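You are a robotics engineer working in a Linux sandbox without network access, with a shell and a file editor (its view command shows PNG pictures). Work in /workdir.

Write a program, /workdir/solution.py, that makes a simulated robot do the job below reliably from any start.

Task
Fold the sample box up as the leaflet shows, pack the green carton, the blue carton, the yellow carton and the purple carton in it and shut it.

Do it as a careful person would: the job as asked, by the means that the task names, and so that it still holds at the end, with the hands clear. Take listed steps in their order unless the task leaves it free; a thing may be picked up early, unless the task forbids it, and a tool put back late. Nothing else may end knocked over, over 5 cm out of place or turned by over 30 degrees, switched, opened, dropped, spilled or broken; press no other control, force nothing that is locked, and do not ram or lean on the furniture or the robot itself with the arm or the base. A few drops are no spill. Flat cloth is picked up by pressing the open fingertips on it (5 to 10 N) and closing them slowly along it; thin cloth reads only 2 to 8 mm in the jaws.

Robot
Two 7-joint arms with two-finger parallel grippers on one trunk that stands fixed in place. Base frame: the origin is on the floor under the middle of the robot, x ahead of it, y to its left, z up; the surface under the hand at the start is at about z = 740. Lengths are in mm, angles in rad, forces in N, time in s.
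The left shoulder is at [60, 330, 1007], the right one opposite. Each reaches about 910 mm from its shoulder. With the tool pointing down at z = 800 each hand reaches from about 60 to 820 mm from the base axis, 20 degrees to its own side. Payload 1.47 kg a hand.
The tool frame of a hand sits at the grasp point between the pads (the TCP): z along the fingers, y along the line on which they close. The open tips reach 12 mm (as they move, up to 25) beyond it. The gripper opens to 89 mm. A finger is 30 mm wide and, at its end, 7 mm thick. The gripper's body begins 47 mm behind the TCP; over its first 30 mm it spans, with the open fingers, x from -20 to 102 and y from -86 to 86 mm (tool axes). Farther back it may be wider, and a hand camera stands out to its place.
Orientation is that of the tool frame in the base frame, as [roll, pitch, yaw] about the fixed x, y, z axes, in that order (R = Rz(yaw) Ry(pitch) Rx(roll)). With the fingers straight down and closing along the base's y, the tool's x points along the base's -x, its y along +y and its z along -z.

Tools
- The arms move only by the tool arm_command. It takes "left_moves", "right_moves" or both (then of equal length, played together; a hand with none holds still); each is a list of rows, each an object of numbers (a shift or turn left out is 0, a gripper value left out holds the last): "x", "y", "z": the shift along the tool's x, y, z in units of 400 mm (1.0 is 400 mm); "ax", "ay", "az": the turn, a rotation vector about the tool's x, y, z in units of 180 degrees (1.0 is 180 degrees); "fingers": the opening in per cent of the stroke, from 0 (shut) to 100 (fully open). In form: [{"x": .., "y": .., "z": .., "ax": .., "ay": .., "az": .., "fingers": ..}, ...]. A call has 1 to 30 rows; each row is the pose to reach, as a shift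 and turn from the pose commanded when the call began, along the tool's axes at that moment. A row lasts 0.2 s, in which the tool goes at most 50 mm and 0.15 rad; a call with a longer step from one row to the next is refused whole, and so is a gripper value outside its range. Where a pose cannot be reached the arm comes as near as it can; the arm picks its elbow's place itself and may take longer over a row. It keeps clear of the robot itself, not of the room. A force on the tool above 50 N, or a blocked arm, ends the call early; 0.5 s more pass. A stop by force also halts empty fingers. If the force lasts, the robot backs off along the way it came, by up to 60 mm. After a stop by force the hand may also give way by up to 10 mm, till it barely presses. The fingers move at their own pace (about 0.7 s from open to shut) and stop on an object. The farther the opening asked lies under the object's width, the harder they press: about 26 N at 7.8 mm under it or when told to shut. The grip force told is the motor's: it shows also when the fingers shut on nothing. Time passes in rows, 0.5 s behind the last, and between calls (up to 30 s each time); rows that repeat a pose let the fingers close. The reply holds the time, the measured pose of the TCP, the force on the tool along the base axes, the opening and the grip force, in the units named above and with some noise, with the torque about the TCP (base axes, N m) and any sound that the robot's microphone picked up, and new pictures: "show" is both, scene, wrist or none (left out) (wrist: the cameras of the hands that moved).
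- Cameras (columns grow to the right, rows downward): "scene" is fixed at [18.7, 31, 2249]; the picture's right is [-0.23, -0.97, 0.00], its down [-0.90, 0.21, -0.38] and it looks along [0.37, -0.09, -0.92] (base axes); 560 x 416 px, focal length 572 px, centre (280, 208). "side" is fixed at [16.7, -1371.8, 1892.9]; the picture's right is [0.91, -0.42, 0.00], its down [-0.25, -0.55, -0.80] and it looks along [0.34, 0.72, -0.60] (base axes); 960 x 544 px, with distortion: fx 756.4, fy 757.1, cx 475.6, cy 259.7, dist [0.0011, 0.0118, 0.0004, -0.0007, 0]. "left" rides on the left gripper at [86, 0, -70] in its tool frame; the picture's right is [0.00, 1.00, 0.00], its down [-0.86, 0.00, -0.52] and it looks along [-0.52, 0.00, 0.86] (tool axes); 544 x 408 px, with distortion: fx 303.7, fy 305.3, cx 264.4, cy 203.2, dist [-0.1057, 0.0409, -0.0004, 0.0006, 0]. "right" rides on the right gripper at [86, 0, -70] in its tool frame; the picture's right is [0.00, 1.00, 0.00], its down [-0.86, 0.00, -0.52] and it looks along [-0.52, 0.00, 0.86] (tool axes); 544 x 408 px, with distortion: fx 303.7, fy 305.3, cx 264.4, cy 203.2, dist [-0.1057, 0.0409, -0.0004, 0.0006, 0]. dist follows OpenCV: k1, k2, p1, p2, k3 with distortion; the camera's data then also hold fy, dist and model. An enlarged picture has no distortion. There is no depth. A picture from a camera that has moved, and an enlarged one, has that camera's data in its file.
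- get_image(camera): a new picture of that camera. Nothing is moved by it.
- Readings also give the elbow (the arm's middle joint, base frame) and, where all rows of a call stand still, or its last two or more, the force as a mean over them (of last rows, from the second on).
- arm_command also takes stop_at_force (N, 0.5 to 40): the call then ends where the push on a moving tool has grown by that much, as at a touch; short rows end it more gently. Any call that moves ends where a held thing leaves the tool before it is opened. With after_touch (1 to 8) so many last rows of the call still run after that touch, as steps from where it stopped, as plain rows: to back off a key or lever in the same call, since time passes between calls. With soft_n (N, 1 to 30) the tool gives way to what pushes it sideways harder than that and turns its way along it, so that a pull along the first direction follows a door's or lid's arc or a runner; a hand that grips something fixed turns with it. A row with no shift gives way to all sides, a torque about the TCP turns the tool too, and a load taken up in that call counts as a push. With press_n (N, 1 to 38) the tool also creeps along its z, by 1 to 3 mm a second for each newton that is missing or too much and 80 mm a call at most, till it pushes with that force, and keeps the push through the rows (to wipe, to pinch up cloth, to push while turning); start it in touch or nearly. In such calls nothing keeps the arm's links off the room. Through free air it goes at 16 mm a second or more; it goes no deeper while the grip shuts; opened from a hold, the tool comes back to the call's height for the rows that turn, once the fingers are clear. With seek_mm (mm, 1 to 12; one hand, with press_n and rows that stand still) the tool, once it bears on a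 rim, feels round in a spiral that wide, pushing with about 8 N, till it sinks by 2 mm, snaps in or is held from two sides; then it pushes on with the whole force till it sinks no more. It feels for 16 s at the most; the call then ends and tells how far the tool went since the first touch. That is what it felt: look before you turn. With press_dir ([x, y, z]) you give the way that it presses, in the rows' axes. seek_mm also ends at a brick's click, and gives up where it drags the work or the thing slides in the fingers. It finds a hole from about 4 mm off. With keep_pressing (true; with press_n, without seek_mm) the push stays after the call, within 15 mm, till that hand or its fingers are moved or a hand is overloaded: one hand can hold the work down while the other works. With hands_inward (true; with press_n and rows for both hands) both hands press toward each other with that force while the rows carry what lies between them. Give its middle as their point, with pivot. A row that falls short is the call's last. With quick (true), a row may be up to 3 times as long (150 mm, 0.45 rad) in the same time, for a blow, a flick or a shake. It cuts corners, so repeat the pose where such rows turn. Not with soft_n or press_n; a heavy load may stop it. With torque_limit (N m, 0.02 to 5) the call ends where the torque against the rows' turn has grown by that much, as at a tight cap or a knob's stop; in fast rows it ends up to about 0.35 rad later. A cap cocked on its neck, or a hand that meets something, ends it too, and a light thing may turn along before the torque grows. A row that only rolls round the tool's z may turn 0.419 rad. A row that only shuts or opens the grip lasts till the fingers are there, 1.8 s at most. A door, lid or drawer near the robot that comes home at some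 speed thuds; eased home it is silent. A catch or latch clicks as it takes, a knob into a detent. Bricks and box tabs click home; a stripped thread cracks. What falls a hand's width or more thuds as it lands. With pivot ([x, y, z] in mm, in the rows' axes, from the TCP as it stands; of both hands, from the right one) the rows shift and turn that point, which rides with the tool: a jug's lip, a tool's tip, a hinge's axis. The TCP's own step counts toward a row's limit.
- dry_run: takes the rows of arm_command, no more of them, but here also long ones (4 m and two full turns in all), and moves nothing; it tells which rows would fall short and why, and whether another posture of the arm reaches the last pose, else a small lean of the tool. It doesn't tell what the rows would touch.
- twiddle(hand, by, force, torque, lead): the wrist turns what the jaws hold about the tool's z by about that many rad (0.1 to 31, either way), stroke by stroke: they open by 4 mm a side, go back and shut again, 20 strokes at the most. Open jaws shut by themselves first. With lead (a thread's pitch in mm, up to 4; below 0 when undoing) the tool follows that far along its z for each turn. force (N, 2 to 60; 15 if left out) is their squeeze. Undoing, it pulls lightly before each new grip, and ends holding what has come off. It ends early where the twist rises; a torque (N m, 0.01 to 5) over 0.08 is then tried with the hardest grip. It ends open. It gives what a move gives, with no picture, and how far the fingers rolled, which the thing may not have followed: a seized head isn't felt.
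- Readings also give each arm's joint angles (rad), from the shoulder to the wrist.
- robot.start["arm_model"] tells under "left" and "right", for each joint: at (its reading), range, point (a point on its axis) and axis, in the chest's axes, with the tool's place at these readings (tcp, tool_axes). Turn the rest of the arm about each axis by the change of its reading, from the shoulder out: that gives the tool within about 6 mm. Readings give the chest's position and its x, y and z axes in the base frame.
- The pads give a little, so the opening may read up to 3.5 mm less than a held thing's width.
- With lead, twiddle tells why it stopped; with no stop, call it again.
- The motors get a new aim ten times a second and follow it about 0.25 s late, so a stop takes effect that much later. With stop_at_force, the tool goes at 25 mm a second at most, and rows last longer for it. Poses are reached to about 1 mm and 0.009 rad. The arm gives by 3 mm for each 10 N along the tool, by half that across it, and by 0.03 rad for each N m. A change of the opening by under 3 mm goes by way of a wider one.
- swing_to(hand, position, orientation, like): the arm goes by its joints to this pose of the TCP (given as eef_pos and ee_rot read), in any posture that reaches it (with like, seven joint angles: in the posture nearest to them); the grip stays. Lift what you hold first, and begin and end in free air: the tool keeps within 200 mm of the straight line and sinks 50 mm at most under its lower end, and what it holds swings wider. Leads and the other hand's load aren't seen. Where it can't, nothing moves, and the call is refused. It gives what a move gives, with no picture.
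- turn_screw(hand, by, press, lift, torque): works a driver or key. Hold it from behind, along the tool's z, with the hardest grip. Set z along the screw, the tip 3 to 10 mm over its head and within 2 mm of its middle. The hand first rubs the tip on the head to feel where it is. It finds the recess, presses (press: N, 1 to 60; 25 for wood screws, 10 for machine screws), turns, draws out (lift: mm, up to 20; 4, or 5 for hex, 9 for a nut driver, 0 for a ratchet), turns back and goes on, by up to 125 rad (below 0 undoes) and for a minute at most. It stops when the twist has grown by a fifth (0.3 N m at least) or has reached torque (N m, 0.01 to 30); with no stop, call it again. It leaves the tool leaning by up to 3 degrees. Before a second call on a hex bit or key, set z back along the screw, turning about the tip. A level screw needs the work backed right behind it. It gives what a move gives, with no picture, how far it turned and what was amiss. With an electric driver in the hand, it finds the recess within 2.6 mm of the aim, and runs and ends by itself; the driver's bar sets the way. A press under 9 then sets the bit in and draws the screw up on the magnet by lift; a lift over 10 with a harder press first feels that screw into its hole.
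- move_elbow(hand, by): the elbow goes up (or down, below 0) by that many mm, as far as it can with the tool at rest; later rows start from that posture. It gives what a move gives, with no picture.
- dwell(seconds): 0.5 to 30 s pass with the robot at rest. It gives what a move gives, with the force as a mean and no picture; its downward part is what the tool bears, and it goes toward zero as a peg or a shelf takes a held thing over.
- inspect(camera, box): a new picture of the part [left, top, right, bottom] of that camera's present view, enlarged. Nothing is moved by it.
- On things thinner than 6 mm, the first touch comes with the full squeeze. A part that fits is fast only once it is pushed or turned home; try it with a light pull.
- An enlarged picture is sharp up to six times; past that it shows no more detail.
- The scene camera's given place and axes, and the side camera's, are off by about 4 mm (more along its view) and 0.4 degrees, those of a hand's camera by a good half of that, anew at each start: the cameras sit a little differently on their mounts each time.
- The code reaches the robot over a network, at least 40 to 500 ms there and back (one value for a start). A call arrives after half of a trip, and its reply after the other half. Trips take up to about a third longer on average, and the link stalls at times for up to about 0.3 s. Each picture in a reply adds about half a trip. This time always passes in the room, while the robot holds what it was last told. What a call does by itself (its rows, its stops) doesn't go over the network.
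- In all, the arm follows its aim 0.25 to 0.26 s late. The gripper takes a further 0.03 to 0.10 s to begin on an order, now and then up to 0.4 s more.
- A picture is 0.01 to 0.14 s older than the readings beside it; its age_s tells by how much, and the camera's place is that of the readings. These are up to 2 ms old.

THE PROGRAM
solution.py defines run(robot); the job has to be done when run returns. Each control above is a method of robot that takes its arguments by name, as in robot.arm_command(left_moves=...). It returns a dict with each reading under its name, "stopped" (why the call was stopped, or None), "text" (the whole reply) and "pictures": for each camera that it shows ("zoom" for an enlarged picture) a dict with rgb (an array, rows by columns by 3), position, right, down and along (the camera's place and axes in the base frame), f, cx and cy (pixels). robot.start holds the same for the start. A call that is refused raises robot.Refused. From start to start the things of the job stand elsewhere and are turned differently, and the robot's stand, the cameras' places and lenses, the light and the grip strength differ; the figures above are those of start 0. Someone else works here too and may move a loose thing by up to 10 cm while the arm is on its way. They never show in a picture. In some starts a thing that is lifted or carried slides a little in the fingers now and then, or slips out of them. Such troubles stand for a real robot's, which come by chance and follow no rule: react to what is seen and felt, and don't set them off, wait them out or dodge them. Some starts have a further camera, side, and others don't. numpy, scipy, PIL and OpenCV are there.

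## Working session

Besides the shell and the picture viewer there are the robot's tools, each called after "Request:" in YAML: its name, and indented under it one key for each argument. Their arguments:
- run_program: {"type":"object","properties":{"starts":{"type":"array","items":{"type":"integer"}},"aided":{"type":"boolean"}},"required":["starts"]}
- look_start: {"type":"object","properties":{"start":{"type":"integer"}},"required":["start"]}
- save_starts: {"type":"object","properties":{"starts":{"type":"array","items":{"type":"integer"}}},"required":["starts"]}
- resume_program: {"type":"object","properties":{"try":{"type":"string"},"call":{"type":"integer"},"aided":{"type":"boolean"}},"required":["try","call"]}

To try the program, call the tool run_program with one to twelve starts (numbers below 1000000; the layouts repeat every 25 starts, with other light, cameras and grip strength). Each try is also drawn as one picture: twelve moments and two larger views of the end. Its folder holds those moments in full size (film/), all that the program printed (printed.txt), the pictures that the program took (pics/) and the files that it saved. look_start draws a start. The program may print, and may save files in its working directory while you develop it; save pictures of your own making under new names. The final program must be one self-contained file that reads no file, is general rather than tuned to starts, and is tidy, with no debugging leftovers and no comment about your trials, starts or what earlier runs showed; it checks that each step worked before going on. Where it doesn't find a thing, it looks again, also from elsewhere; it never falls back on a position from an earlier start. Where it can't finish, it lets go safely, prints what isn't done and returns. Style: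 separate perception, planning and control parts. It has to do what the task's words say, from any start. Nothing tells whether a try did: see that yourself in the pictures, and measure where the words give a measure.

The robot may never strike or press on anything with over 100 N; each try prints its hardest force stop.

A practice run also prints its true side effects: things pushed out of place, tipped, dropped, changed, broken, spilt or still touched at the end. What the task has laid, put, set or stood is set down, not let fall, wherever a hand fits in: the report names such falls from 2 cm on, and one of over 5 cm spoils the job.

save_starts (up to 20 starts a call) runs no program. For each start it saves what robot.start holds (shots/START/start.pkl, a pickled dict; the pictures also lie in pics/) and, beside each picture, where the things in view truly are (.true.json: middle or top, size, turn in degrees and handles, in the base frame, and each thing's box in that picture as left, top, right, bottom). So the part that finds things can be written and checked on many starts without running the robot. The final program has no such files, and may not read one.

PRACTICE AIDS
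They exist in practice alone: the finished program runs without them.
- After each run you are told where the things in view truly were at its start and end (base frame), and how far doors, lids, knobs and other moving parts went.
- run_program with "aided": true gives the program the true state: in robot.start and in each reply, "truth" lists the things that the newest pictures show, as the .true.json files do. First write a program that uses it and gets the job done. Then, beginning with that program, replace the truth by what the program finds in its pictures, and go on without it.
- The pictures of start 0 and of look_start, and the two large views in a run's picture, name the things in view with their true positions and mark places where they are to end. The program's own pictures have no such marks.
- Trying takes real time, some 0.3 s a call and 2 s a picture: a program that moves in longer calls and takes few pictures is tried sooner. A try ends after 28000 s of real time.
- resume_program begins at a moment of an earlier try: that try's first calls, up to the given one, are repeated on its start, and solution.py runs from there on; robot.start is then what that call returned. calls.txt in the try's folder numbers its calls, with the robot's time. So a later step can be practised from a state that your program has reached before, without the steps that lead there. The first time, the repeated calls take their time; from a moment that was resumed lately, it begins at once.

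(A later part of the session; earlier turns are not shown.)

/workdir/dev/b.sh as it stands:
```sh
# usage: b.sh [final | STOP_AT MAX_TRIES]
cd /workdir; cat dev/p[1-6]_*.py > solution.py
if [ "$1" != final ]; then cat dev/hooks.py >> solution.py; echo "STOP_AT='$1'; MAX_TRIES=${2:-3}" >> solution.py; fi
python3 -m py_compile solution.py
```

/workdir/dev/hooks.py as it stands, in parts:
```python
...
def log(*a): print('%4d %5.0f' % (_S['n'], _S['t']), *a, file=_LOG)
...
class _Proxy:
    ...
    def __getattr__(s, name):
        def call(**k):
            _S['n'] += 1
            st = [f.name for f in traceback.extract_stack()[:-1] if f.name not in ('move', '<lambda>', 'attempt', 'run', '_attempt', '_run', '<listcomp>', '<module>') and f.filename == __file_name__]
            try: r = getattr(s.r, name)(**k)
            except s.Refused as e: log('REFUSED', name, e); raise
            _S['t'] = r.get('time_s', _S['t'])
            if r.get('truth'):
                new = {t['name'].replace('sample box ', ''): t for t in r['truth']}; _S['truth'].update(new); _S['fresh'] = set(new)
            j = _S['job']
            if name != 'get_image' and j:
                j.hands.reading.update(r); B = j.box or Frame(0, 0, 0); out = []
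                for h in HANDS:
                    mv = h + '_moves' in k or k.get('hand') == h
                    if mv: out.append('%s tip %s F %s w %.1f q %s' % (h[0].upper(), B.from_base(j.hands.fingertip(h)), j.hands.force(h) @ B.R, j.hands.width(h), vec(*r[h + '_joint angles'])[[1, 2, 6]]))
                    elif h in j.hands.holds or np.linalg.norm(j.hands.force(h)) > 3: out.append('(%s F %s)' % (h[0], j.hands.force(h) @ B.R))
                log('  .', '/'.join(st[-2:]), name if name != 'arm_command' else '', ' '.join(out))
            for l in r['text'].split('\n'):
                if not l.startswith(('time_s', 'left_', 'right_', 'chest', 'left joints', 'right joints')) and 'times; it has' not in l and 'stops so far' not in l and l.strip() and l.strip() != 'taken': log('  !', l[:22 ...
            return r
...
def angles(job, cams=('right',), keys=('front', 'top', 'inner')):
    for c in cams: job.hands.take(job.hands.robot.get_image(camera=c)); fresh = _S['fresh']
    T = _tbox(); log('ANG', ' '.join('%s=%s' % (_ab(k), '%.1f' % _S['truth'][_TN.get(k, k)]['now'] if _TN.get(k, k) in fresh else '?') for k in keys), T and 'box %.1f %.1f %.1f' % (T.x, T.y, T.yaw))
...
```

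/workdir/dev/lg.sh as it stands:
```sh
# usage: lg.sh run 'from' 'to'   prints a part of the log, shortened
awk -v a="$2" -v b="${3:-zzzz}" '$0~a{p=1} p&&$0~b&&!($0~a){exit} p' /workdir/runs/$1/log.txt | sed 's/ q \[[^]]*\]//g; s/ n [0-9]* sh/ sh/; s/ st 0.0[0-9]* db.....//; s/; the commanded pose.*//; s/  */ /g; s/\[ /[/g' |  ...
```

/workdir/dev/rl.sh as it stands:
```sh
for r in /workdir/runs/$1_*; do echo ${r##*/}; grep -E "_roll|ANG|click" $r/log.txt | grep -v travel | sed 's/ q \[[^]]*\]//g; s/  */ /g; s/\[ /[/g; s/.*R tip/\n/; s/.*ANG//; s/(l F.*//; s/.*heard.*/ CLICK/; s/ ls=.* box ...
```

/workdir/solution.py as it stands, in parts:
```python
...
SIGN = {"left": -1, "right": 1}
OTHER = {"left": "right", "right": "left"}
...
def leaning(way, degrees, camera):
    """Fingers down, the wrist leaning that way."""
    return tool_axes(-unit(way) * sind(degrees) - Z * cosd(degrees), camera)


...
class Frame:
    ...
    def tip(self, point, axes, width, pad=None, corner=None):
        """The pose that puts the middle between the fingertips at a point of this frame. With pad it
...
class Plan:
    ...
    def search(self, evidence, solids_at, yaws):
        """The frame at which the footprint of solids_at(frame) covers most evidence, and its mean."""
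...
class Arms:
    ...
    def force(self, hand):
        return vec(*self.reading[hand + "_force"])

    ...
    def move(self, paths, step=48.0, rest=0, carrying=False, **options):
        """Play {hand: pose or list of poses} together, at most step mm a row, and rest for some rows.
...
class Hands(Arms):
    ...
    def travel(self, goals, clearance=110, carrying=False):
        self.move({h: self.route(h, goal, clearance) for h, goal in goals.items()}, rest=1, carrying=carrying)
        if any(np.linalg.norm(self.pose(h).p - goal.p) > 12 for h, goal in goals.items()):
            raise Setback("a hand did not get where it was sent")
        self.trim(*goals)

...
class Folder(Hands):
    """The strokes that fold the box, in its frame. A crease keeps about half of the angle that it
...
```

Request:
run_program:
  starts: [24,14,16,18,2,12]
  aided: true

```text
start 24: the program ran to its end; ended at 406 s after 180 calls; force stops 0; side effects: none; picture: runs/053_start24/film.png
truly, at the start (base frame, mm): sample box middle [558.0, -20.0, 742.0], turned -81.0 degrees; green carton middle [674.0, 197.0, 750.0], turned 159.0 degrees; sample box inside top [560.0, -20.0, 743.0], turned -81.0 degrees; blue carton middle [772.0, 156.0, 750.0], turned -33.0 degrees; yellow carton middle [475.0, -242.0, 750.0], turned 95.0 degrees; purple carton middle [620.0, -279.0, 750.0], turned 35.0 degrees; sample box right front ear middle [501.0, -154.0, 742.0], turned to -0.0 degrees (shut 90.0, open 0.0); sample box inner wall middle [442.0, -38.0, 742.0], turned to 0.0 degrees (shut 90.0, open 0.0); sample box wall top middle [462.0, -35.0, 742.0], turned to 0.0 degrees (shut 90.0, open 0.0); sample box right side middle [577.0, -143.0, 742.0], turned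 to -0.0 degrees (shut 90.0, open 0.0); sample box front wall middle [483.0, -31.0, 742.0], turned to -0.0 degrees (shut 90.0, open 0.0); sample box right back ear middle [652.0, -131.0, 742.0], turned to 0.0 degrees (shut 90.0, open 0.0); sample box back wall middle [634.0, -8.0, 742.0], turned to -0.0 degrees (shut 90.0, open 0.0); sample box left front ear middle [464.0, 91.0, 742.0], turned to -0.0 degrees (shut 90.0, open 0.0); sample box right lid wing middle [725.0, -110.0, 742.0], turned to 0.0 degrees (shut 90.0, open 0.0); sample box left side middle [540.0, 103.0, 742.0], turned to -0.0 degrees (shut 90.0, open 0.0)
truly, at the end (base frame, mm): sample box middle [487.0, -21.0, 741.0], turned -93.0 degrees; green carton middle [674.0, 197.0, 750.0], turned 159.0 degrees; sample box inside top [488.0, -21.0, 743.0], turned -93.0 degrees; blue carton middle [752.0, 289.0, 750.0], turned -90.0 degrees; yellow carton middle [480.0, -256.0, 750.0], turned 90.0 degrees; purple carton middle [620.0, -279.0, 750.0], turned 35.0 degrees; sample box right side middle [481.0, -127.0, 759.0], turned to 91.2 degrees (shut 90.0, open 0.0); green plug middle [527.0, -532.0, 746.0], turned 177.0 degrees; sample box right back ear middle [537.0, -110.0, 758.0], turned to 91.0 degrees (shut 90.0, open 0.0); black plug middle [564.0, -532.0, 746.0], turned 177.0 degrees; white plug middle [453.0, -544.0, 746.0], turned 177.0 degrees; sample box right front ear middle [425.0, -102.0, 758.0], turned to 88.0 degrees (shut 90.0, open 0.0); red plug middle [490.0, -556.0, 746.0], turned 177.0 degrees; sample box left side middle [493.0, 85.0, 759.0], turned to 90.8 degrees (shut 90.0, open 0.0); sample box right lid wing middle [630.0, -144.0, 742.0], turned to 0.0 degrees (shut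 90.0, open 0.0); blue plug middle [601.0, -544.0, 746.0], turned 177.0 degrees
truly, parts that move: sample box right front ear turns from 90 (shut) to 0 (open) degrees: -0 at the start, -74.8 to 169.9 on the way, 88 at the end; sample box inner wall turns from 90 (shut) to 0 (open) degrees: 0 at the start, -0.7 to 75.4 on the way, 39.3 at the end; sample box wall top turns from 90 (shut) to 0 (open) degrees: 0 at the start, -1 to 98.7 on the way, 56.4 at the end; sample box right side turns from 90 (shut) to 0 (open) degrees: -0 at the start, -0 to 159.1 on the way, 91.2 at the end; sample box front wall turns from 90 (shut) to 0 (open) degrees: -0 at the start, -0 to 92.1 on the way, 51.9 at the end; sample box right back ear turns from 90 (shut) to 0 (open) degrees: 0 at the start, -74.7 to 170.8 on the way, 91 at the end; sample box back wall turns from 90 (shut) to 0 (open) degrees: -0 at the start, -0 to 0.3 on the way, 0.1 at the end; sample box left front ear turns from 90 (shut) to 0 (open) degrees: -0 at the start, -74.2 to 172 on the way, 88.4 at the end
retry fold_front  1 t 353.7
Could not roll the front wall into its slots: it was not seen to work.
Not done: roll the front wall into its slots; fold the back wall up; fold the flap; fold the right wing; fold the left wing; pack the green carton; pack the blue carton; pack the yellow carton; pack the purple carton; shut the lid.

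start 14: the program ran to its end; ended at 108 s after 58 calls; force stops 0; side effects: none; picture: runs/053_start14/film.png
truly, at the start (base frame, mm): sample box middle [503.0, 1.0, 742.0], turned 17.0 degrees; green carton middle [297.0, 118.0, 750.0], turned -18.0 degrees; sample box inside top [502.0, 3.0, 743.0], turned 17.0 degrees; blue carton middle [359.0, 295.0, 750.0], turned -152.0 degrees; yellow carton middle [551.0, -182.0, 750.0], turned -78.0 degrees; purple carton middle [383.0, -237.0, 750.0], turned -25.0 degrees; sample box lid flap middle [439.0, 207.0, 742.0], turned to -0.0 degrees (shut 90.0, open 0.0); sample box lid middle [459.0, 143.0, 742.0], turned to 0.0 degrees (shut 90.0, open 0.0); sample box right lid wing middle [568.0, 179.0, 742.0], turned to 0.0 degrees (shut 90.0, open 0.0); sample box back wall middle [480.0, 75.0, 742.0], turned to -0.0 degrees (shut 90.0, open 0.0); sample box right back ear middle [599.0, 110.0, 742.0], turned to 0.0 degrees (shut 90.0, open 0.0); sample box left lid wing middle [349.0, 111.0, 742.0], turned to 0.0 degrees (shut 90.0, open 0.0); sample box left back ear middle [362.0, 37.0, 742.0], turned to 0.0 degrees (shut 90.0, open 0.0); sample box right side middle [622.0, 38.0, 742.0], turned to -0.0 degrees (shut 90.0, open 0.0); sample box left front ear middle [407.0, -109.0, 742.0], turned to -0.0 degrees (shut 90.0, open 0.0); sample box inner wall middle [538.0, -111.0, 742.0], turned to 0.0 degrees (shut 90.0, open 0.0)
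truly, at the end (base frame, mm): sample box middle [503.0, 1.0, 742.0], turned 17.0 degrees; green carton middle [469.0, 298.0, 750.0], turned -89.0 degrees; sample box inside top [503.0, 3.0, 743.0], turned 17.0 degrees; blue carton middle [359.0, 295.0, 750.0], turned -152.0 degrees; yellow carton middle [538.0, -270.0, 750.0], turned -180.0 degrees; purple carton middle [383.0, -248.0, 750.0], turned -49.0 degrees; blue plug middle [451.0, -444.0, 746.0], turned 177.0 degrees; yellow plug middle [488.0, -456.0, 746.0], turned 177.0 degrees; black plug middle [414.0, -432.0, 746.0], turned 177.0 degrees; sample box lid flap middle [440.0, 207.0, 742.0], turned to -0.0 degrees (shut 90.0, open 0.0); green plug middle [377.0, -432.0, 746.0], turned 177.0 degrees; sample box right lid wing middle [569.0, 179.0, 742.0], turned to 0.0 degrees (shut 90.0, open 0.0); sample box lid middle [460.0, 143.0, 742.0], turned to 0.0 degrees (shut 90.0, open 0.0); red plug middle [340.0, -456.0, 746.0], turned 177.0 degrees; white plug middle [303.0, -444.0, 746.0], turned 177.0 degrees; sample box inner wall middle [538.0, -112.0, 742.0], turned to 0.0 degrees (shut 90.0, open 0.0)
truly, parts that move: sample box lid flap turns from 90 (shut) to 0 (open) degrees: -0 at the start, -0 to -0 on the way, -0 at the end; sample box lid turns from 90 (shut) to 0 (open) degrees: 0 at the start, 0 to 0 on the way, 0 at the end; sample box right lid wing turns from 90 (shut) to 0 (open) degrees: 0 at the start, 0 to 0 on the way, 0 at the end; sample box back wall turns from 90 (shut) to 0 (open) degrees: -0 at the start, -0 to -0 on the way, -0 at the end; sample box right back ear turns from 90 (shut) to 0 (open) degrees: 0 at the start, 0 to 0 on the way, 0 at the end; sample box left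 lid wing turns from 90 (shut) to 0 (open) degrees: 0 at the start, 0 to 0 on the way, 0 at the end; sample box left back ear turns from 90 (shut) to 0 (open) degrees: 0 at the start, 0 to 0 on the way, 0 at the end; sample box right side turns from 90 (shut) to 0 (open) degrees: -0 at the start, -0 to -0 on the way, -0 at the end
 setback the carton is not in the fingers
retry lay_out  1 t 58.8
 setback stopped in row 10 (right hand): the held thing left the tool; the commanded pose is now the measured one
Could not lay the blank out at the front of the bench: stopped in row 10 (right hand): the held thing left the tool; the commanded pose is now the measured one.
Not done: lay the blank out at the front of the bench; fold the right side up; fold the left side up; fold the left ears in; fold the right ears in; roll the front wall into its slots; fold the back wall up; fold the flap; fold the right wing; fold the left wing; pack the green carton; pack the blue carton; pack the yellow carton; pack the purple carton; shut the lid.

start 16: the program ran to its end; ended at 371 s after 182 calls; force stops 0; side effects: none; picture: runs/053_start16/film.png
truly, at the start (base frame, mm): sample box middle [479.0, -120.0, 741.0], turned -55.0 degrees; green carton middle [387.0, 188.0, 750.0], turned 95.0 degrees; sample box inside top [480.0, -119.0, 743.0], turned -55.0 degrees; blue carton middle [503.0, 171.0, 750.0], turned -22.0 degrees; yellow carton middle [570.0, -396.0, 750.0], turned 98.0 degrees; purple carton middle [563.0, -309.0, 750.0], turned -22.0 degrees; sample box left back ear middle [471.0, 25.0, 741.0], turned to 0.0 degrees (shut 90.0, open 0.0); sample box left lid wing middle [537.0, 60.0, 741.0], turned to 0.0 degrees (shut 90.0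, open 0.0); sample box left side middle [408.0, -18.0, 741.0], turned to 0.0 degrees (shut 90.0, open 0.0); sample box right front ear middle [487.0, -265.0, 741.0], turned to 0.0 degrees (shut 90.0, open 0.0); sample box back wall middle [542.0, -76.0, 741.0], turned to -0.0 degrees (shut 90.0, open 0.0); sample box left front ear middle [345.0, -62.0, 741.0], turned to 0.0 degrees (shut 90.0, open 0.0); sample box lid middle [601.0, -35.0, 741.0], turned to -0.0 degrees (shut 90.0, open 0.0); sample box lid flap middle [656.0, 3.0, 741.0], turned to 0.0 degrees (shut 90.0, open 0.0); sample box right side middle [550.0, -222.0, 741.0], turned to 0.0 degrees (shut 90.0, open 0.0); sample box front wall middle [416.0, -164.0, 741.0], turned to -0.0 degrees (shut 90.0, open 0.0)
truly, at the end (base frame, mm): sample box middle [405.0, -20.0, 741.0], turned -94.0 degrees; green carton middle [389.0, 231.0, 750.0], turned 90.0 degrees; sample box inside top [407.0, -21.0, 743.0], turned -94.0 degrees; blue carton middle [510.0, 233.0, 750.0], turned -90.0 degrees; yellow carton middle [570.0, -396.0, 750.0], turned 98.0 degrees; purple carton middle [563.0, -309.0, 750.0], turned -22.0 degrees; sample box right lid wing middle [547.0, -146.0, 742.0], turned to 0.0 degrees (shut 90.0, open 0.0); sample box right back ear middle [454.0, -110.0, 758.0], turned to 90.4 degrees (shut 90.0, open 0.0); sample box right side middle [397.0, -126.0, 759.0], turned to 90.7 degrees (shut 90.0, open 0.0); sample box left side middle [413.0, 86.0, 759.0], turned to 90.7 degrees (shut 90.0, open 0.0); black plug middle [464.0, -582.0, 746.0], turned 177.0 degrees; sample box left lid wing middle [564.0, 83.0, 742.0], turned to 0.1 degrees (shut 90.0, open 0.0); sample box left back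 ear middle [466.0, 62.0, 759.0], turned to 91.4 degrees (shut 90.0, open 0.0); green plug middle [427.0, -582.0, 746.0], turned 177.0 degrees; sample box right front ear middle [343.0, -101.0, 759.0], turned to 88.7 degrees (shut 90.0, open 0.0); sample box left front ear middle [355.0, 68.0, 759.0], turned to 88.5 degrees (shut 90.0, open 0.0)
truly, parts that move: sample box left back ear turns from 90 (shut) to 0 (open) degrees: 0 at the start, -77.7 to 172 on the way, 91.4 at the end; sample box left lid wing turns from 90 (shut) to 0 (open) degrees: 0 at the start, 0 to 0.1 on the way, 0.1 at the end; sample box left side turns from 90 (shut) to 0 (open) degrees: 0 at the start, -0.1 to 160.1 on the way, 90.7 at the end; sample box right front ear turns from 90 (shut) to 0 (open) degrees: 0 at the start, -73.6 to 171.3 on the way, 88.7 at the end; sample box back wall turns from 90 (shut) to 0 (open) degrees: -0 at the start, -0 to 0.4 on the way, 0.1 at the end; sample box left front ear turns from 90 (shut) to 0 (open) degrees: 0 at the start, -77.8 to 171.8 on the way, 88.5 at the end; sample box lid turns from 90 (shut) to 0 (open) degrees: -0 at the start, -0.3 to -0 on the way, -0.1 at the end; sample box lid flap turns from 90 (shut) to 0 (open) degrees: 0 at the start, 0 to 0 on the way, -0 at the end
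retry fold_front  1 t 324.4
Could not roll the front wall into its slots: it was not seen to work.
Not done: roll the front wall into its slots; fold the back wall up; fold the flap; fold the right wing; fold the left wing; pack the green carton; pack the blue carton; pack the yellow carton; pack the purple carton; shut the lid.

start 18: the program ran to its end; ended at 382 s after 179 calls; force stops 0; side effects: none; picture: runs/053_start18/film.png
truly, at the start (base frame, mm): sample box middle [596.0, -17.0, 742.0], turned 156.0 degrees; green carton middle [435.0, 176.0, 750.0], turned -142.0 degrees; sample box inside top [596.0, -19.0, 743.0], turned 156.0 degrees; blue carton middle [686.0, 222.0, 750.0], turned -162.0 degrees; yellow carton middle [435.0, -269.0, 750.0], turned 127.0 degrees; purple carton middle [534.0, -332.0, 750.0], turned 180.0 degrees; sample box right lid wing middle [430.0, -108.0, 742.0], turned to 0.0 degrees (shut 90.0, open 0.0); sample box lid flap middle [508.0, -214.0, 742.0], turned to -0.0 degrees (shut 90.0, open 0.0); sample box lid middle [535.0, -153.0, 742.0], turned to 0.0 degrees (shut 90.0, open 0.0); sample box right back ear middle [452.0, -36.0, 742.0], turned to 0.0 degrees (shut 90.0, open 0.0); sample box back wall middle [565.0, -87.0, 742.0], turned to -0.0 degrees (shut 90.0, open 0.0); sample box left lid wing middle [639.0, -202.0, 742.0], turned to 0.0 degrees (shut 90.0, open 0.0); sample box right side middle [483.0, 34.0, 742.0], turned to -0.0 degrees (shut 90.0, open 0.0); sample box right front ear middle [515.0, 104.0, 742.0], turned to -0.0 degrees (shut 90.0, open 0.0); sample box left back ear middle [678.0, -137.0, 742.0], turned to 0.0 degrees (shut 90.0, open 0.0); sample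 box left side middle [710.0, -68.0, 742.0], turned to -0.0 degrees (shut 90.0, open 0.0)
truly, at the end (base frame, mm): sample box middle [450.0, -21.0, 741.0], turned -90.0 degrees; green carton middle [439.0, 230.0, 750.0], turned -90.0 degrees; sample box inside top [452.0, -21.0, 743.0], turned -90.0 degrees; blue carton middle [686.0, 222.0, 750.0], turned -162.0 degrees; yellow carton middle [435.0, -269.0, 750.0], turned 127.0 degrees; purple carton middle [534.0, -332.0, 750.0], turned 180.0 degrees; sample box right side middle [450.0, -127.0, 759.0], turned to 90.2 degrees (shut 90.0, open 0.0); sample box right back ear middle [506.0, -107.0, 759.0], turned to 90.7 degrees (shut 90.0, open 0.0); sample box right lid wing middle [601.0, -135.0, 742.0], turned to 0.1 degrees (shut 90.0, open 0.0); sample box right front ear middle [394.0, -106.0, 759.0], turned to 89.4 degrees (shut 90.0, open 0.0); sample box left side middle [450.0, 85.0, 759.0], turned to 91.7 degrees (shut 90.0, open 0.0); green plug middle [477.0, -582.0, 746.0], turned 177.0 degrees; black plug middle [514.0, -582.0, 746.0], turned 177.0 degrees; sample box left back ear middle [506.0, 65.0, 758.0], turned to 90.4 degrees (shut 90.0, open 0.0); sample box left lid wing middle [601.0, 94.0, 742.0], turned to 0.0 degrees (shut 90.0, open 0.0); sample box left front ear middle [394.0, 64.0, 758.0], turned to 89.4 degrees (shut 90.0, open 0.0)
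truly, parts that move: sample box right lid wing turns from 90 (shut) to 0 (open) degrees: 0 at the start, 0 to 0.1 on the way, 0.1 at the end; sample box lid flap turns from 90 (shut) to 0 (open) degrees: -0 at the start, -0 to -0 on the way, -0 at the end; sample box lid turns from 90 (shut) to 0 (open) degrees: 0 at the start, -0.2 to 0.4 on the way, -0.1 at the end; sample box right back ear turns from 90 (shut) to 0 (open) degrees: 0 at the start, -76 to 169.5 on the way, 90.7 at the end; sample box back wall turns from 90 (shut) to 0 (open) degrees: -0 at the start, -0 to 0.3 on the way, 0.1 at the end; sample box left lid wing turns from 90 (shut) to 0 (open) degrees: 0 at the start, 0 to 0 on the way, 0 at the end; sample box right side turns from 90 (shut) to 0 (open) degrees: -0 at the start, -0.1 to 159.5 on the way, 90.2 at the end; sample box right front ear turns from 90 (shut) to 0 (open) degrees: -0 at the start, -76 to 172 on the way, 89.4 at the end
retry fold_ears left 1 t 211.3
Could not fold the back wall up: dev stop.
Not done: fold the back wall up; fold the flap; fold the right wing; fold the left wing; pack the green carton; pack the blue carton; pack the yellow carton; pack the purple carton; shut the lid.

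start 2: the program ran to its end; ended at 431 s after 192 calls; force stops 1, the hardest at 50 N; side effects: none; picture: runs/053_start2/film.png
truly, at the start (base frame, mm): sample box middle [499.0, 14.0, 742.0], turned -168.0 degrees; green carton middle [355.0, 225.0, 750.0], turned -40.0 degrees; sample box inside top [500.0, 12.0, 743.0], turned -168.0 degrees; blue carton middle [450.0, 253.0, 750.0], turned -64.0 degrees; yellow carton middle [604.0, -256.0, 750.0], turned -156.0 degrees; purple carton middle [437.0, -400.0, 750.0], turned -165.0 degrees; sample box lid flap middle [544.0, -197.0, 742.0], turned to -0.0 degrees (shut 90.0, open 0.0); sample box lid middle [530.0, -131.0, 742.0], turned to 0.0 degrees (shut 90.0, open 0.0); sample box right front ear middle [362.0, 64.0, 742.0], turned to -0.0 degrees (shut 90.0, open 0.0); sample box left lid wing middle [642.0, -110.0, 742.0], turned to 0.0 degrees (shut 90.0, open 0.0); sample box right lid wing middle [418.0, -157.0, 742.0], turned to 0.0 degrees (shut 90.0, open 0.0); sample box inner wall middle [475.0, 129.0, 742.0], turned to 0.0 degrees (shut 90.0, open 0.0); sample box wall top middle [479.0, 109.0, 742.0], turned to 0.0 degrees (shut 90.0, open 0.0); sample box front wall middle [483.0, 89.0, 742.0], turned to -0.0 degrees (shut 90.0, open 0.0); yellow plug middle [488.0, -556.0, 746.0], turned 177.0 degrees; blue plug middle [451.0, -544.0, 746.0], turned 177.0 degrees
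truly, at the end (base frame, mm): sample box middle [378.0, -28.0, 741.0], turned -91.0 degrees; green carton middle [352.0, 239.0, 750.0], turned 0.0 degrees; sample box inside top [380.0, -28.0, 743.0], turned -91.0 degrees; blue carton middle [450.0, 253.0, 750.0], turned -64.0 degrees; yellow carton middle [608.0, -259.0, 750.0], turned 180.0 degrees; purple carton middle [437.0, -400.0, 750.0], turned -165.0 degrees; sample box right lid wing middle [527.0, -144.0, 742.0], turned to 0.0 degrees (shut 90.0, open 0.0); sample box right back ear middle [432.0, -115.0, 759.0], turned to 91.7 degrees (shut 90.0, open 0.0); sample box right side middle [377.0, -134.0, 759.0], turned to 90.4 degrees (shut 90.0, open 0.0); black plug middle [414.0, -532.0, 746.0], turned 177.0 degrees; blue plug middle [451.0, -544.0, 746.0], turned 177.0 degrees; yellow plug middle [488.0, -556.0, 746.0], turned 177.0 degrees; green plug middle [377.0, -532.0, 746.0], turned 177.0 degrees; sample box left lid wing middle [530.0, 85.0, 742.0], turned to 0.1 degrees (shut 90.0, open 0.0); sample box left side middle [380.0, 79.0, 759.0], turned to 90.4 degrees (shut 90.0, open 0.0); sample box right front ear middle [321.0, -112.0, 759.0], turned to 88.6 degrees (shut 90.0, open 0.0)
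truly, parts that move: sample box lid flap turns from 90 (shut) to 0 (open) degrees: -0 at the start, -0 to -0 on the way, -0 at the end; sample box lid turns from 90 (shut) to 0 (open) degrees: 0 at the start, -0.2 to 0.6 on the way, -0 at the end; sample box right front ear turns from 90 (shut) to 0 (open) degrees: -0 at the start, -78.1 to 172 on the way, 88.6 at the end; sample box left lid wing turns from 90 (shut) to 0 (open) degrees: 0 at the start, 0 to 0.1 on the way, 0.1 at the end; sample box right lid wing turns from 90 (shut) to 0 (open) degrees: 0 at the start, 0 to 0 on the way, 0 at the end; sample box inner wall turns from 90 (shut) to 0 (open) degrees: 0 at the start, -0.1 to 68.3 on the way, 38.9 at the end; sample box wall top turns from 90 (shut) to 0 (open) degrees: 0 at the start, -0.1 to 98.5 on the way, 55.1 at the end; sample box front wall turns from 90 (shut) to 0 (open) degrees: -0 at the start, -0 to 91.9 on the way, 52.1 at the end
 setback stopped in row 4 (left hand): the force on the tool passed its limit at 50 N (the readings are from after the stop); the commanded pose is now the measured one
retry fold_front  1 t 376.1
Could not roll the front wall into its slots: stopped in row 4 (left hand): the force on the tool passed its limit at 50 N (the readings are from after the stop); the commanded pose is now the measured one.
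Not done: roll the front wall into its slots; fold the back wall up; fold the flap; fold the right wing; fold the left wing; pack the green carton; pack the blue carton; pack the yellow carton; pack the purple carton; shut the lid.

start 12: the program ran to its end; ended at 307 s after 145 calls; force stops 0; side effects: none; picture: runs/053_start12/film.png
truly, at the start (base frame, mm): sample box middle [598.0, 15.0, 742.0], turned -63.0 degrees; green carton middle [563.0, 297.0, 750.0], turned 41.0 degrees; sample box inside top [600.0, 16.0, 743.0], turned -63.0 degrees; blue carton middle [785.0, 309.0, 750.0], turned -59.0 degrees; yellow carton middle [578.0, -175.0, 752.0], turned 51.0 degrees; purple carton middle [621.0, -316.0, 750.0], turned 88.0 degrees; sample box inner wall middle [493.0, -39.0, 742.0], turned to -0.0 degrees (shut 90.0, open 0.0); sample box right front ear middle [586.0, -130.0, 741.0], turned to -0.0 degrees (shut 90.0, open 0.0); sample box wall top middle [511.0, -30.0, 742.0], turned to -0.0 degrees (shut 90.0, open 0.0); sample box front wall middle [530.0, -20.0, 742.0], turned to -0.0 degrees (shut 90.0, open 0.0); sample box left front ear middle [473.0, 90.0, 741.0], turned to 0.0 degrees (shut 90.0, open 0.0); sample box left side middle [541.0, 126.0, 741.0], turned to 0.0 degrees (shut 90.0, open 0.0); sample box right side middle [655.0, -95.0, 742.0], turned to -0.0 degrees (shut 90.0, open 0.0); sample box left back ear middle [609.0, 160.0, 741.0], turned to 0.0 degrees (shut 90.0, open 0.0); white plug middle [453.0, -494.0, 746.0], turned 177.0 degrees; green plug middle [527.0, -482.0, 746.0], turned 177.0 degrees
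truly, at the end (base frame, mm): sample box middle [488.0, -21.0, 741.0], turned -88.0 degrees; green carton middle [563.0, 297.0, 750.0], turned 41.0 degrees; sample box inside top [489.0, -21.0, 743.0], turned -88.0 degrees; blue carton middle [785.0, 309.0, 750.0], turned -59.0 degrees; yellow carton middle [651.0, -219.0, 750.0], turned 90.0 degrees; purple carton middle [621.0, -316.0, 750.0], turned 88.0 degrees; green plug middle [527.0, -482.0, 746.0], turned 177.0 degrees; white plug middle [453.0, -494.0, 746.0], turned 177.0 degrees; red plug middle [490.0, -506.0, 746.0], turned 177.0 degrees; sample box right side middle [491.0, -128.0, 759.0], turned to 90.4 degrees (shut 90.0, open 0.0); sample box right front ear middle [434.0, -108.0, 759.0], turned to 89.4 degrees (shut 90.0, open 0.0); sample box right back ear middle [546.0, -106.0, 759.0], turned to 90.4 degrees (shut 90.0, open 0.0); yellow plug middle [638.0, -506.0, 746.0], turned 177.0 degrees; sample box left side middle [485.0, 85.0, 759.0], turned to 90.7 degrees (shut 90.0, open 0.0); sample box right lid wing middle [642.0, -131.0, 742.0], turned to 0.0 degrees (shut 90.0, open 0.0); sample box left back ear middle [541.0, 66.0, 759.0], turned to 90.7 degrees (shut 90.0, open 0.0)
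truly, parts that move: sample box inner wall turns from 90 (shut) to 0 (open) degrees: -0 at the start, -0.3 to 111.4 on the way, 88.8 at the end; sample box right front ear turns from 90 (shut) to 0 (open) degrees: -0 at the start, -76.6 to 172 on the way, 89.4 at the end; sample box wall top turns from 90 (shut) to 0 (open) degrees: -0 at the start, -0.5 to 98.5 on the way, 90 at the end; sample box front wall turns from 90 (shut) to 0 (open) degrees: -0 at the start, -0 to 92 on the way, 89.1 at the end; sample box left front ear turns from 90 (shut) to 0 (open) degrees: 0 at the start, -73.9 to 172 on the way, 89.4 at the end; sample box left side turns from 90 (shut) to 0 (open) degrees: 0 at the start, -0.1 to 158.9 on the way, 90.7 at the end; sample box right side turns from 90 (shut) to 0 (open) degrees: -0 at the start, -0.1 to 159.7 on the way, 90.4 at the end; sample box left back ear turns from 90 (shut) to 0 (open) degrees: 0 at the start, -73.8 to 171.8 on the way, 90.7 at the end
Could not fold the back wall up: dev stop.
Not done: fold the back wall up; fold the flap; fold the right wing; fold the left wing; pack the green carton; pack the blue carton; pack the yellow carton; pack the purple carton; shut the lid.
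```

```bash
cd /workdir && sh dev/rl.sh 053 | head -70; W=150 sh dev/lg.sh 053_start18 'STEP fold_ears left 0' 'STEP fold_ears left 1' | sed 's/(r F [^)]*)//' | tail -6
```

```text
053_start12

[49.8 -49.1 14.6] F [-0.9 2.5 5.8] w 39.1 fw=90.8 wt=98.5 iw=44.7 box 490.0 -21.6 -88.4
[49.8 -52.5 15.6] F [3.7 2.3 13.3] w 24.5 fw=90.9 wt=90.7 iw=63.8 box 490.0 -21.6 -88.4
[49.7 -56.4 16.6] F
[2.5 -0.1 8. ] w 10.0 fw=90.7 wt=68.6 iw=111.4 box 490.0 -21.6 -88.4
[49.7 -56.3 16.3] F
[3.9 -8.4 19.7] w 8.9 fw=90.2 wt=68.9 iw=111.2 box 490.0 -21.6 -88.4
[49.7 -56.1 16.2] F
[6.1 -9. 29.8] w 8.9 fw=90.5 wt=69.6 iw=110.5 box 490.0 -21.6 -88.4
[49.6 -55.9 15. ] F
[8.5 -11.8 33.8] w 9.6 fw=90.5 wt=79.2 iw=101.4 box 490.0 -21.6 -88.4
[49.4 -55.7 14.5] F
[8.7 -12. 41.8] w 9.6 CLICK fw=90.6 wt=79.6 iw=101.0 box 490.0 -21.6 -88.4
[49.3 -56.3 14.6] F [-0.3 0.8 0.1] w 21.6
[51. -56.2 70.5] F [1.2 0.2 0.4] w 21.6 fw=89.2 wt=79.8 iw=98.9 box 490.0 -21.4 -88.4

053_start14

053_start16

[49.8 -48.5 12.7] F [1.8 4.4 5.8] w 39.1 fw=90.7 wt=98.5 iw=47.6 box 413.0 -20.6 -89.4
[49.9 -51.4 15. ] F [2.9 5. 15.4] w 25.7 fw=90.6 wt=96.7 iw=55.3 box 413.0 -20.6 -89.4
[49.6 -52.4 15.7] F [1. 7. 7.] w 20.2 fw=88.0 wt=95.9 iw=60.2 box 413.0 -20.6 -89.4
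[49.4 -53.4 16.7] F [-2.3 9.9 0.8] w 17.0 fw=88.0 wt=95.5 iw=60.9 box 412.0 -21.2 -90.0
[49.3 -55.3 17.4] F [-2.9 11.8 -0.7] w 16.8 fw=88.0 wt=95.1 iw=61.5 box 410.8 -21.4 -90.3
[49.4 -58.5 17.4] F [-3.9 15.2 -2. ] w 16.8 fw=88.0 wt=94.8 iw=61.9 box 408.4 -22.4 -91.3
[49.2 -61.3 17.4] F [-3.5 17.7 -2.3] w 17.1 fw=88.0 wt=94.5 iw=62.4 box 406.0 -23.0 -92.1
[49.4 -59.7 17.2] F
[8.7 -12.1 26.4] w 17.8 fw=88.9 wt=92.0 iw=64.9 box 407.0 -22.6 -91.6
[49.2 -59.4 17. ] F
[10.9 -14.1 36.4] w 18.3 fw=89.3 wt=91.0 iw=65.9 box 407.0 -22.4 -91.6
[48.9 -57.5 19. ] F [-0.3 1.3 2.8] w 30.2
[49.5 -56.7 70.4] F [-0.3 -0.2 -1. ] w 21.9 fw=51.6 wt=54.6 iw=36.8 box 409.0 -22.8 -91.0
[47.2 -52.5 14.7] F
[2.6 -3.7 12.5] w 42.6 fw=90.8 wt=96.5 iw=55.4 box 409.0 -22.8 -91.0
[47. -52.7 14.2] F [0.9 3.1 12.4] w 42.6 fw=90.7 wt=96.1 iw=56.1 box 409.0 -22.8 -91.0
[46.8 -51.2 15.9] F [0.4 7.8 5.5] w 29.7 fw=88.0 wt=96.6 iw=59.2 box 409.0 -22.6 -91.1
[46.9 -53.8 17.3] F [-0.6 10.5 0. ] w 29.7 fw=88.0 wt=96.4 iw=59.5 box 408.4 -22.4 -91.3
[46.6 -55.8 17.6] F [-1.8 13.6 2.3] w 28.6 fw=88.0 wt=96.3 iw=59.6 box 407.0 -22.2 -92.1
[45.9 -59.9 18.7] F [-1.7 16.5 0.7] w 27.8 fw=88.0 wt=96.3 iw=59.7 box 404.0 -22.6 -93.2
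[45.2 -63. 18.9] F [-1.6 19.7 2.3] w 27.8 fw=88.0 wt=96.2 iw=59.9 box 402.0 -22.8 -94.3
[43.9 -60.4 22.7] F [0.1 1.2 4.3] w 43.3
[49. -68.7 68.9] F
[1. -1.1 -0.3] w 43.8 fw=52.0 wt=55.8 iw=37.1 box 402.6 -22.8 -94.5

053_start18

[48.7 -51.4 12.5] F [0.3 2.6 5.5] w 39.3 fw=90.7 wt=98.8 iw=50.2 box 451.4 -21.6 -89.7
[48.6 -53.4 14.6] F [2.1 5. 7.7] w 23.2 fw=91.0 wt=83.5 iw=74.8 box 451.2 -21.6 -89.7
[48.4 -56.7 14.8] F [-1.3 2.5 4.4] w 10.1 fw=90.7 wt=68.7 iw=111.3 box 451.2 -21.6 -89.7
[48.5 -56.2 14.6] F
[1.6 -2.1 13.9] w 9.0 fw=90.0 wt=69.4 iw=110.7 box 451.2 -21.4 -89.7
[48.5 -56.1 14.1] F
[5.8 -4.6 26. ] w 9.0 fw=90.0 wt=74.1 iw=106.3 box 451.4 -21.4 -89.7
[48.3 -56.1 12.7] F
[8.1 -5.8 32.4] w 9.8 CLICK fw=90.0 wt=80.6 iw=100.1 box 451.4 -21.4 -89.7
[48.1 -56.8 12.7] F
[0.4 -1.2 0.1] w 22.2
[49. -57.1 69.1] F [0.1 0.7 -0.2] w 22.2 fw=89.2 wt=80.4 iw=98.3 box 451.4 -21.4 -89.7

053_start2

[49.3 -47.8 13.4] F [0.1 4.5 6.4] w 39.5 fw=90.7 wt=98.5 iw=45.3 box 379.0 -23.2 -89.0
[49.4 -51.4 14.8] F [2.6 2.3 13.5] w 26.2 fw=90.7 wt=96.7 iw=55.3 box 379.0 -23.2 -89.0
[49.2 -52.3 15.8] F [1.6 3.8 7.1] w 20.5 fw=88.4 wt=96.6 iw=58.7 box 379.0 -23.2 -89.0
[48.9 -53. 17.1] F [-0.2 8.7 2.5] w 17.0 fw=88.0 wt=94.2 iw=62.8 box 378.2 -23.2 -89.1
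[49. -55.4 17.5] F [-1.3 11.2 -0.1] w 17.1 fw=88.0 wt=94.1 iw=63.0 box 376.8 -23.8 -89.8
[48.7 -59.3 17.4] F [-2.6 14.3 -3. ] w 17.1 fw=88.0 wt=94.0 iw=63.1 box 373.8 -24.8 -90.9
[48.5 -63.1 17.8] F [-3.6 17. -3.4] w 17.0 fw=88.0 wt=93.7 iw=63.5 box 370.8 -25.8 -91.9
 88 203 . fold_ear/travel L tip [-167.3 -38.1 10.8] F [0.8 0.4 -0.6] w 32.1 
 89 208 . fold_ears/fold_ear L tip [-91.8 -28.9 8.9] F [-3.4 -8.3 5.4] w 32.6 
 90 209 . fold_ears/fold_ear L tip [-90.2 -26.9 58.8] F [-0. -0.8 0.1] w 32.2 
 91 211 . sight/travel L tip [-63.9 12.8 246.5] F [1.4 -0. -0.4] w 88.7 
 92 211 SEE ok at 466 -30 256.7 moved [17.6 -8.3 -13.4] err [0.9 0.2 0.4] sh 0.88 lfe=30/54
 92 211 NOT DONE fold_ears left
```

```bash
cd /workdir && cat >> dev/x_roll.py <<'E'
def _ear(self, hand, box, end):
    def pad(x, y, z=9, width=32):
        return box.tip((SIGN[hand] * x, end * y, z), leaning(X, 0, Y), width, -SIGN[hand] * X)
    way = ((148, 62), (143, 81), (131, 94, 8), (105, 95, 7), (92, 88), (82, 76, 13), (77, 66, 17), (77, 52, 20), (77, 26))
    A=lambda: angles(_S['job'],(OTHER[hand],),(hand+' side',hand+' front ear',hand+' back ear'))
    self.travel({hand: pad(148, 38)}, 60); A()
    if hand=='left' and end<0:
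        for p in way: self.move({hand: pad(*p)}, step=9); A()
    else: self.move({hand: [pad(*p) for p in way]}, step=9)
    free = np.linalg.norm(self.force(hand)) < 6
    if free:
        self.move({hand: [pad(109 - w, 26, 9, w) for w in (27, 21.5, 16, 11)]}, rest=3); A()
        self.move({hand: [pad(109 - w, 26, 9, w) for w in (16, 21.5, 27, 32)]}, step=15)
    self.move({hand: pad(77, 26, 60)}, step=15)
    return free
Folder.fold_ear=_ear
E
sed -i "s/out.append('%s tip %s F %s w %.1f q %s' % (h\[0\].upper(), B.from_base(j.hands.fingertip(h)), j.hands.force(h) @ B.R, j.hands.width(h), /out.append('%s tip %s F %s w %.1f g %.0f q %s' % (h[0].upper(), B.from_base(j.hands.fingertip(h)), j.hands.force(h) @ B.R, j.hands.width(h), r[h + '_grip_force'], /" dev/hooks.py
cat > dev/rl.py <<'E'
import sys,glob,re
for r in sorted(glob.glob('/workdir/runs/%s*'%sys.argv[1])):
    print(r.split('/')[-1],end='')
    for l in open(r+'/log.txt'):
        l=re.sub(r'\s+',' ',l).replace('[ ','[')
        if re.search(sys.argv[2],l) and ' tip ' in l:
            print('\n ',re.findall(r'[LR] tip .*?(?= q )',l)[-1][6:],end=''); on=True
        elif ' tip ' in l: on=False
        elif 'ANG' in l and on: print(' |',re.sub(r' ls=.* rfe=\S+','',l.split('ANG')[1]) if 'fw=' in l else l.split('ANG')[1],end='')
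        elif 'heard' in l and on: print(' CLICK',end='')
    print()
E
sh dev/b.sh fold_back 2; cat dev/x_roll.py >> solution.py; echo "STEPS=((-55, 14, -15), (-55, 17, -15), (-55, 20, -15), (-56, 23, -15), (-60, 19, -15), (-66, 16, -15))" >> solution.py; python3 -m py_compile solution.py
```

```text
(no output)
```

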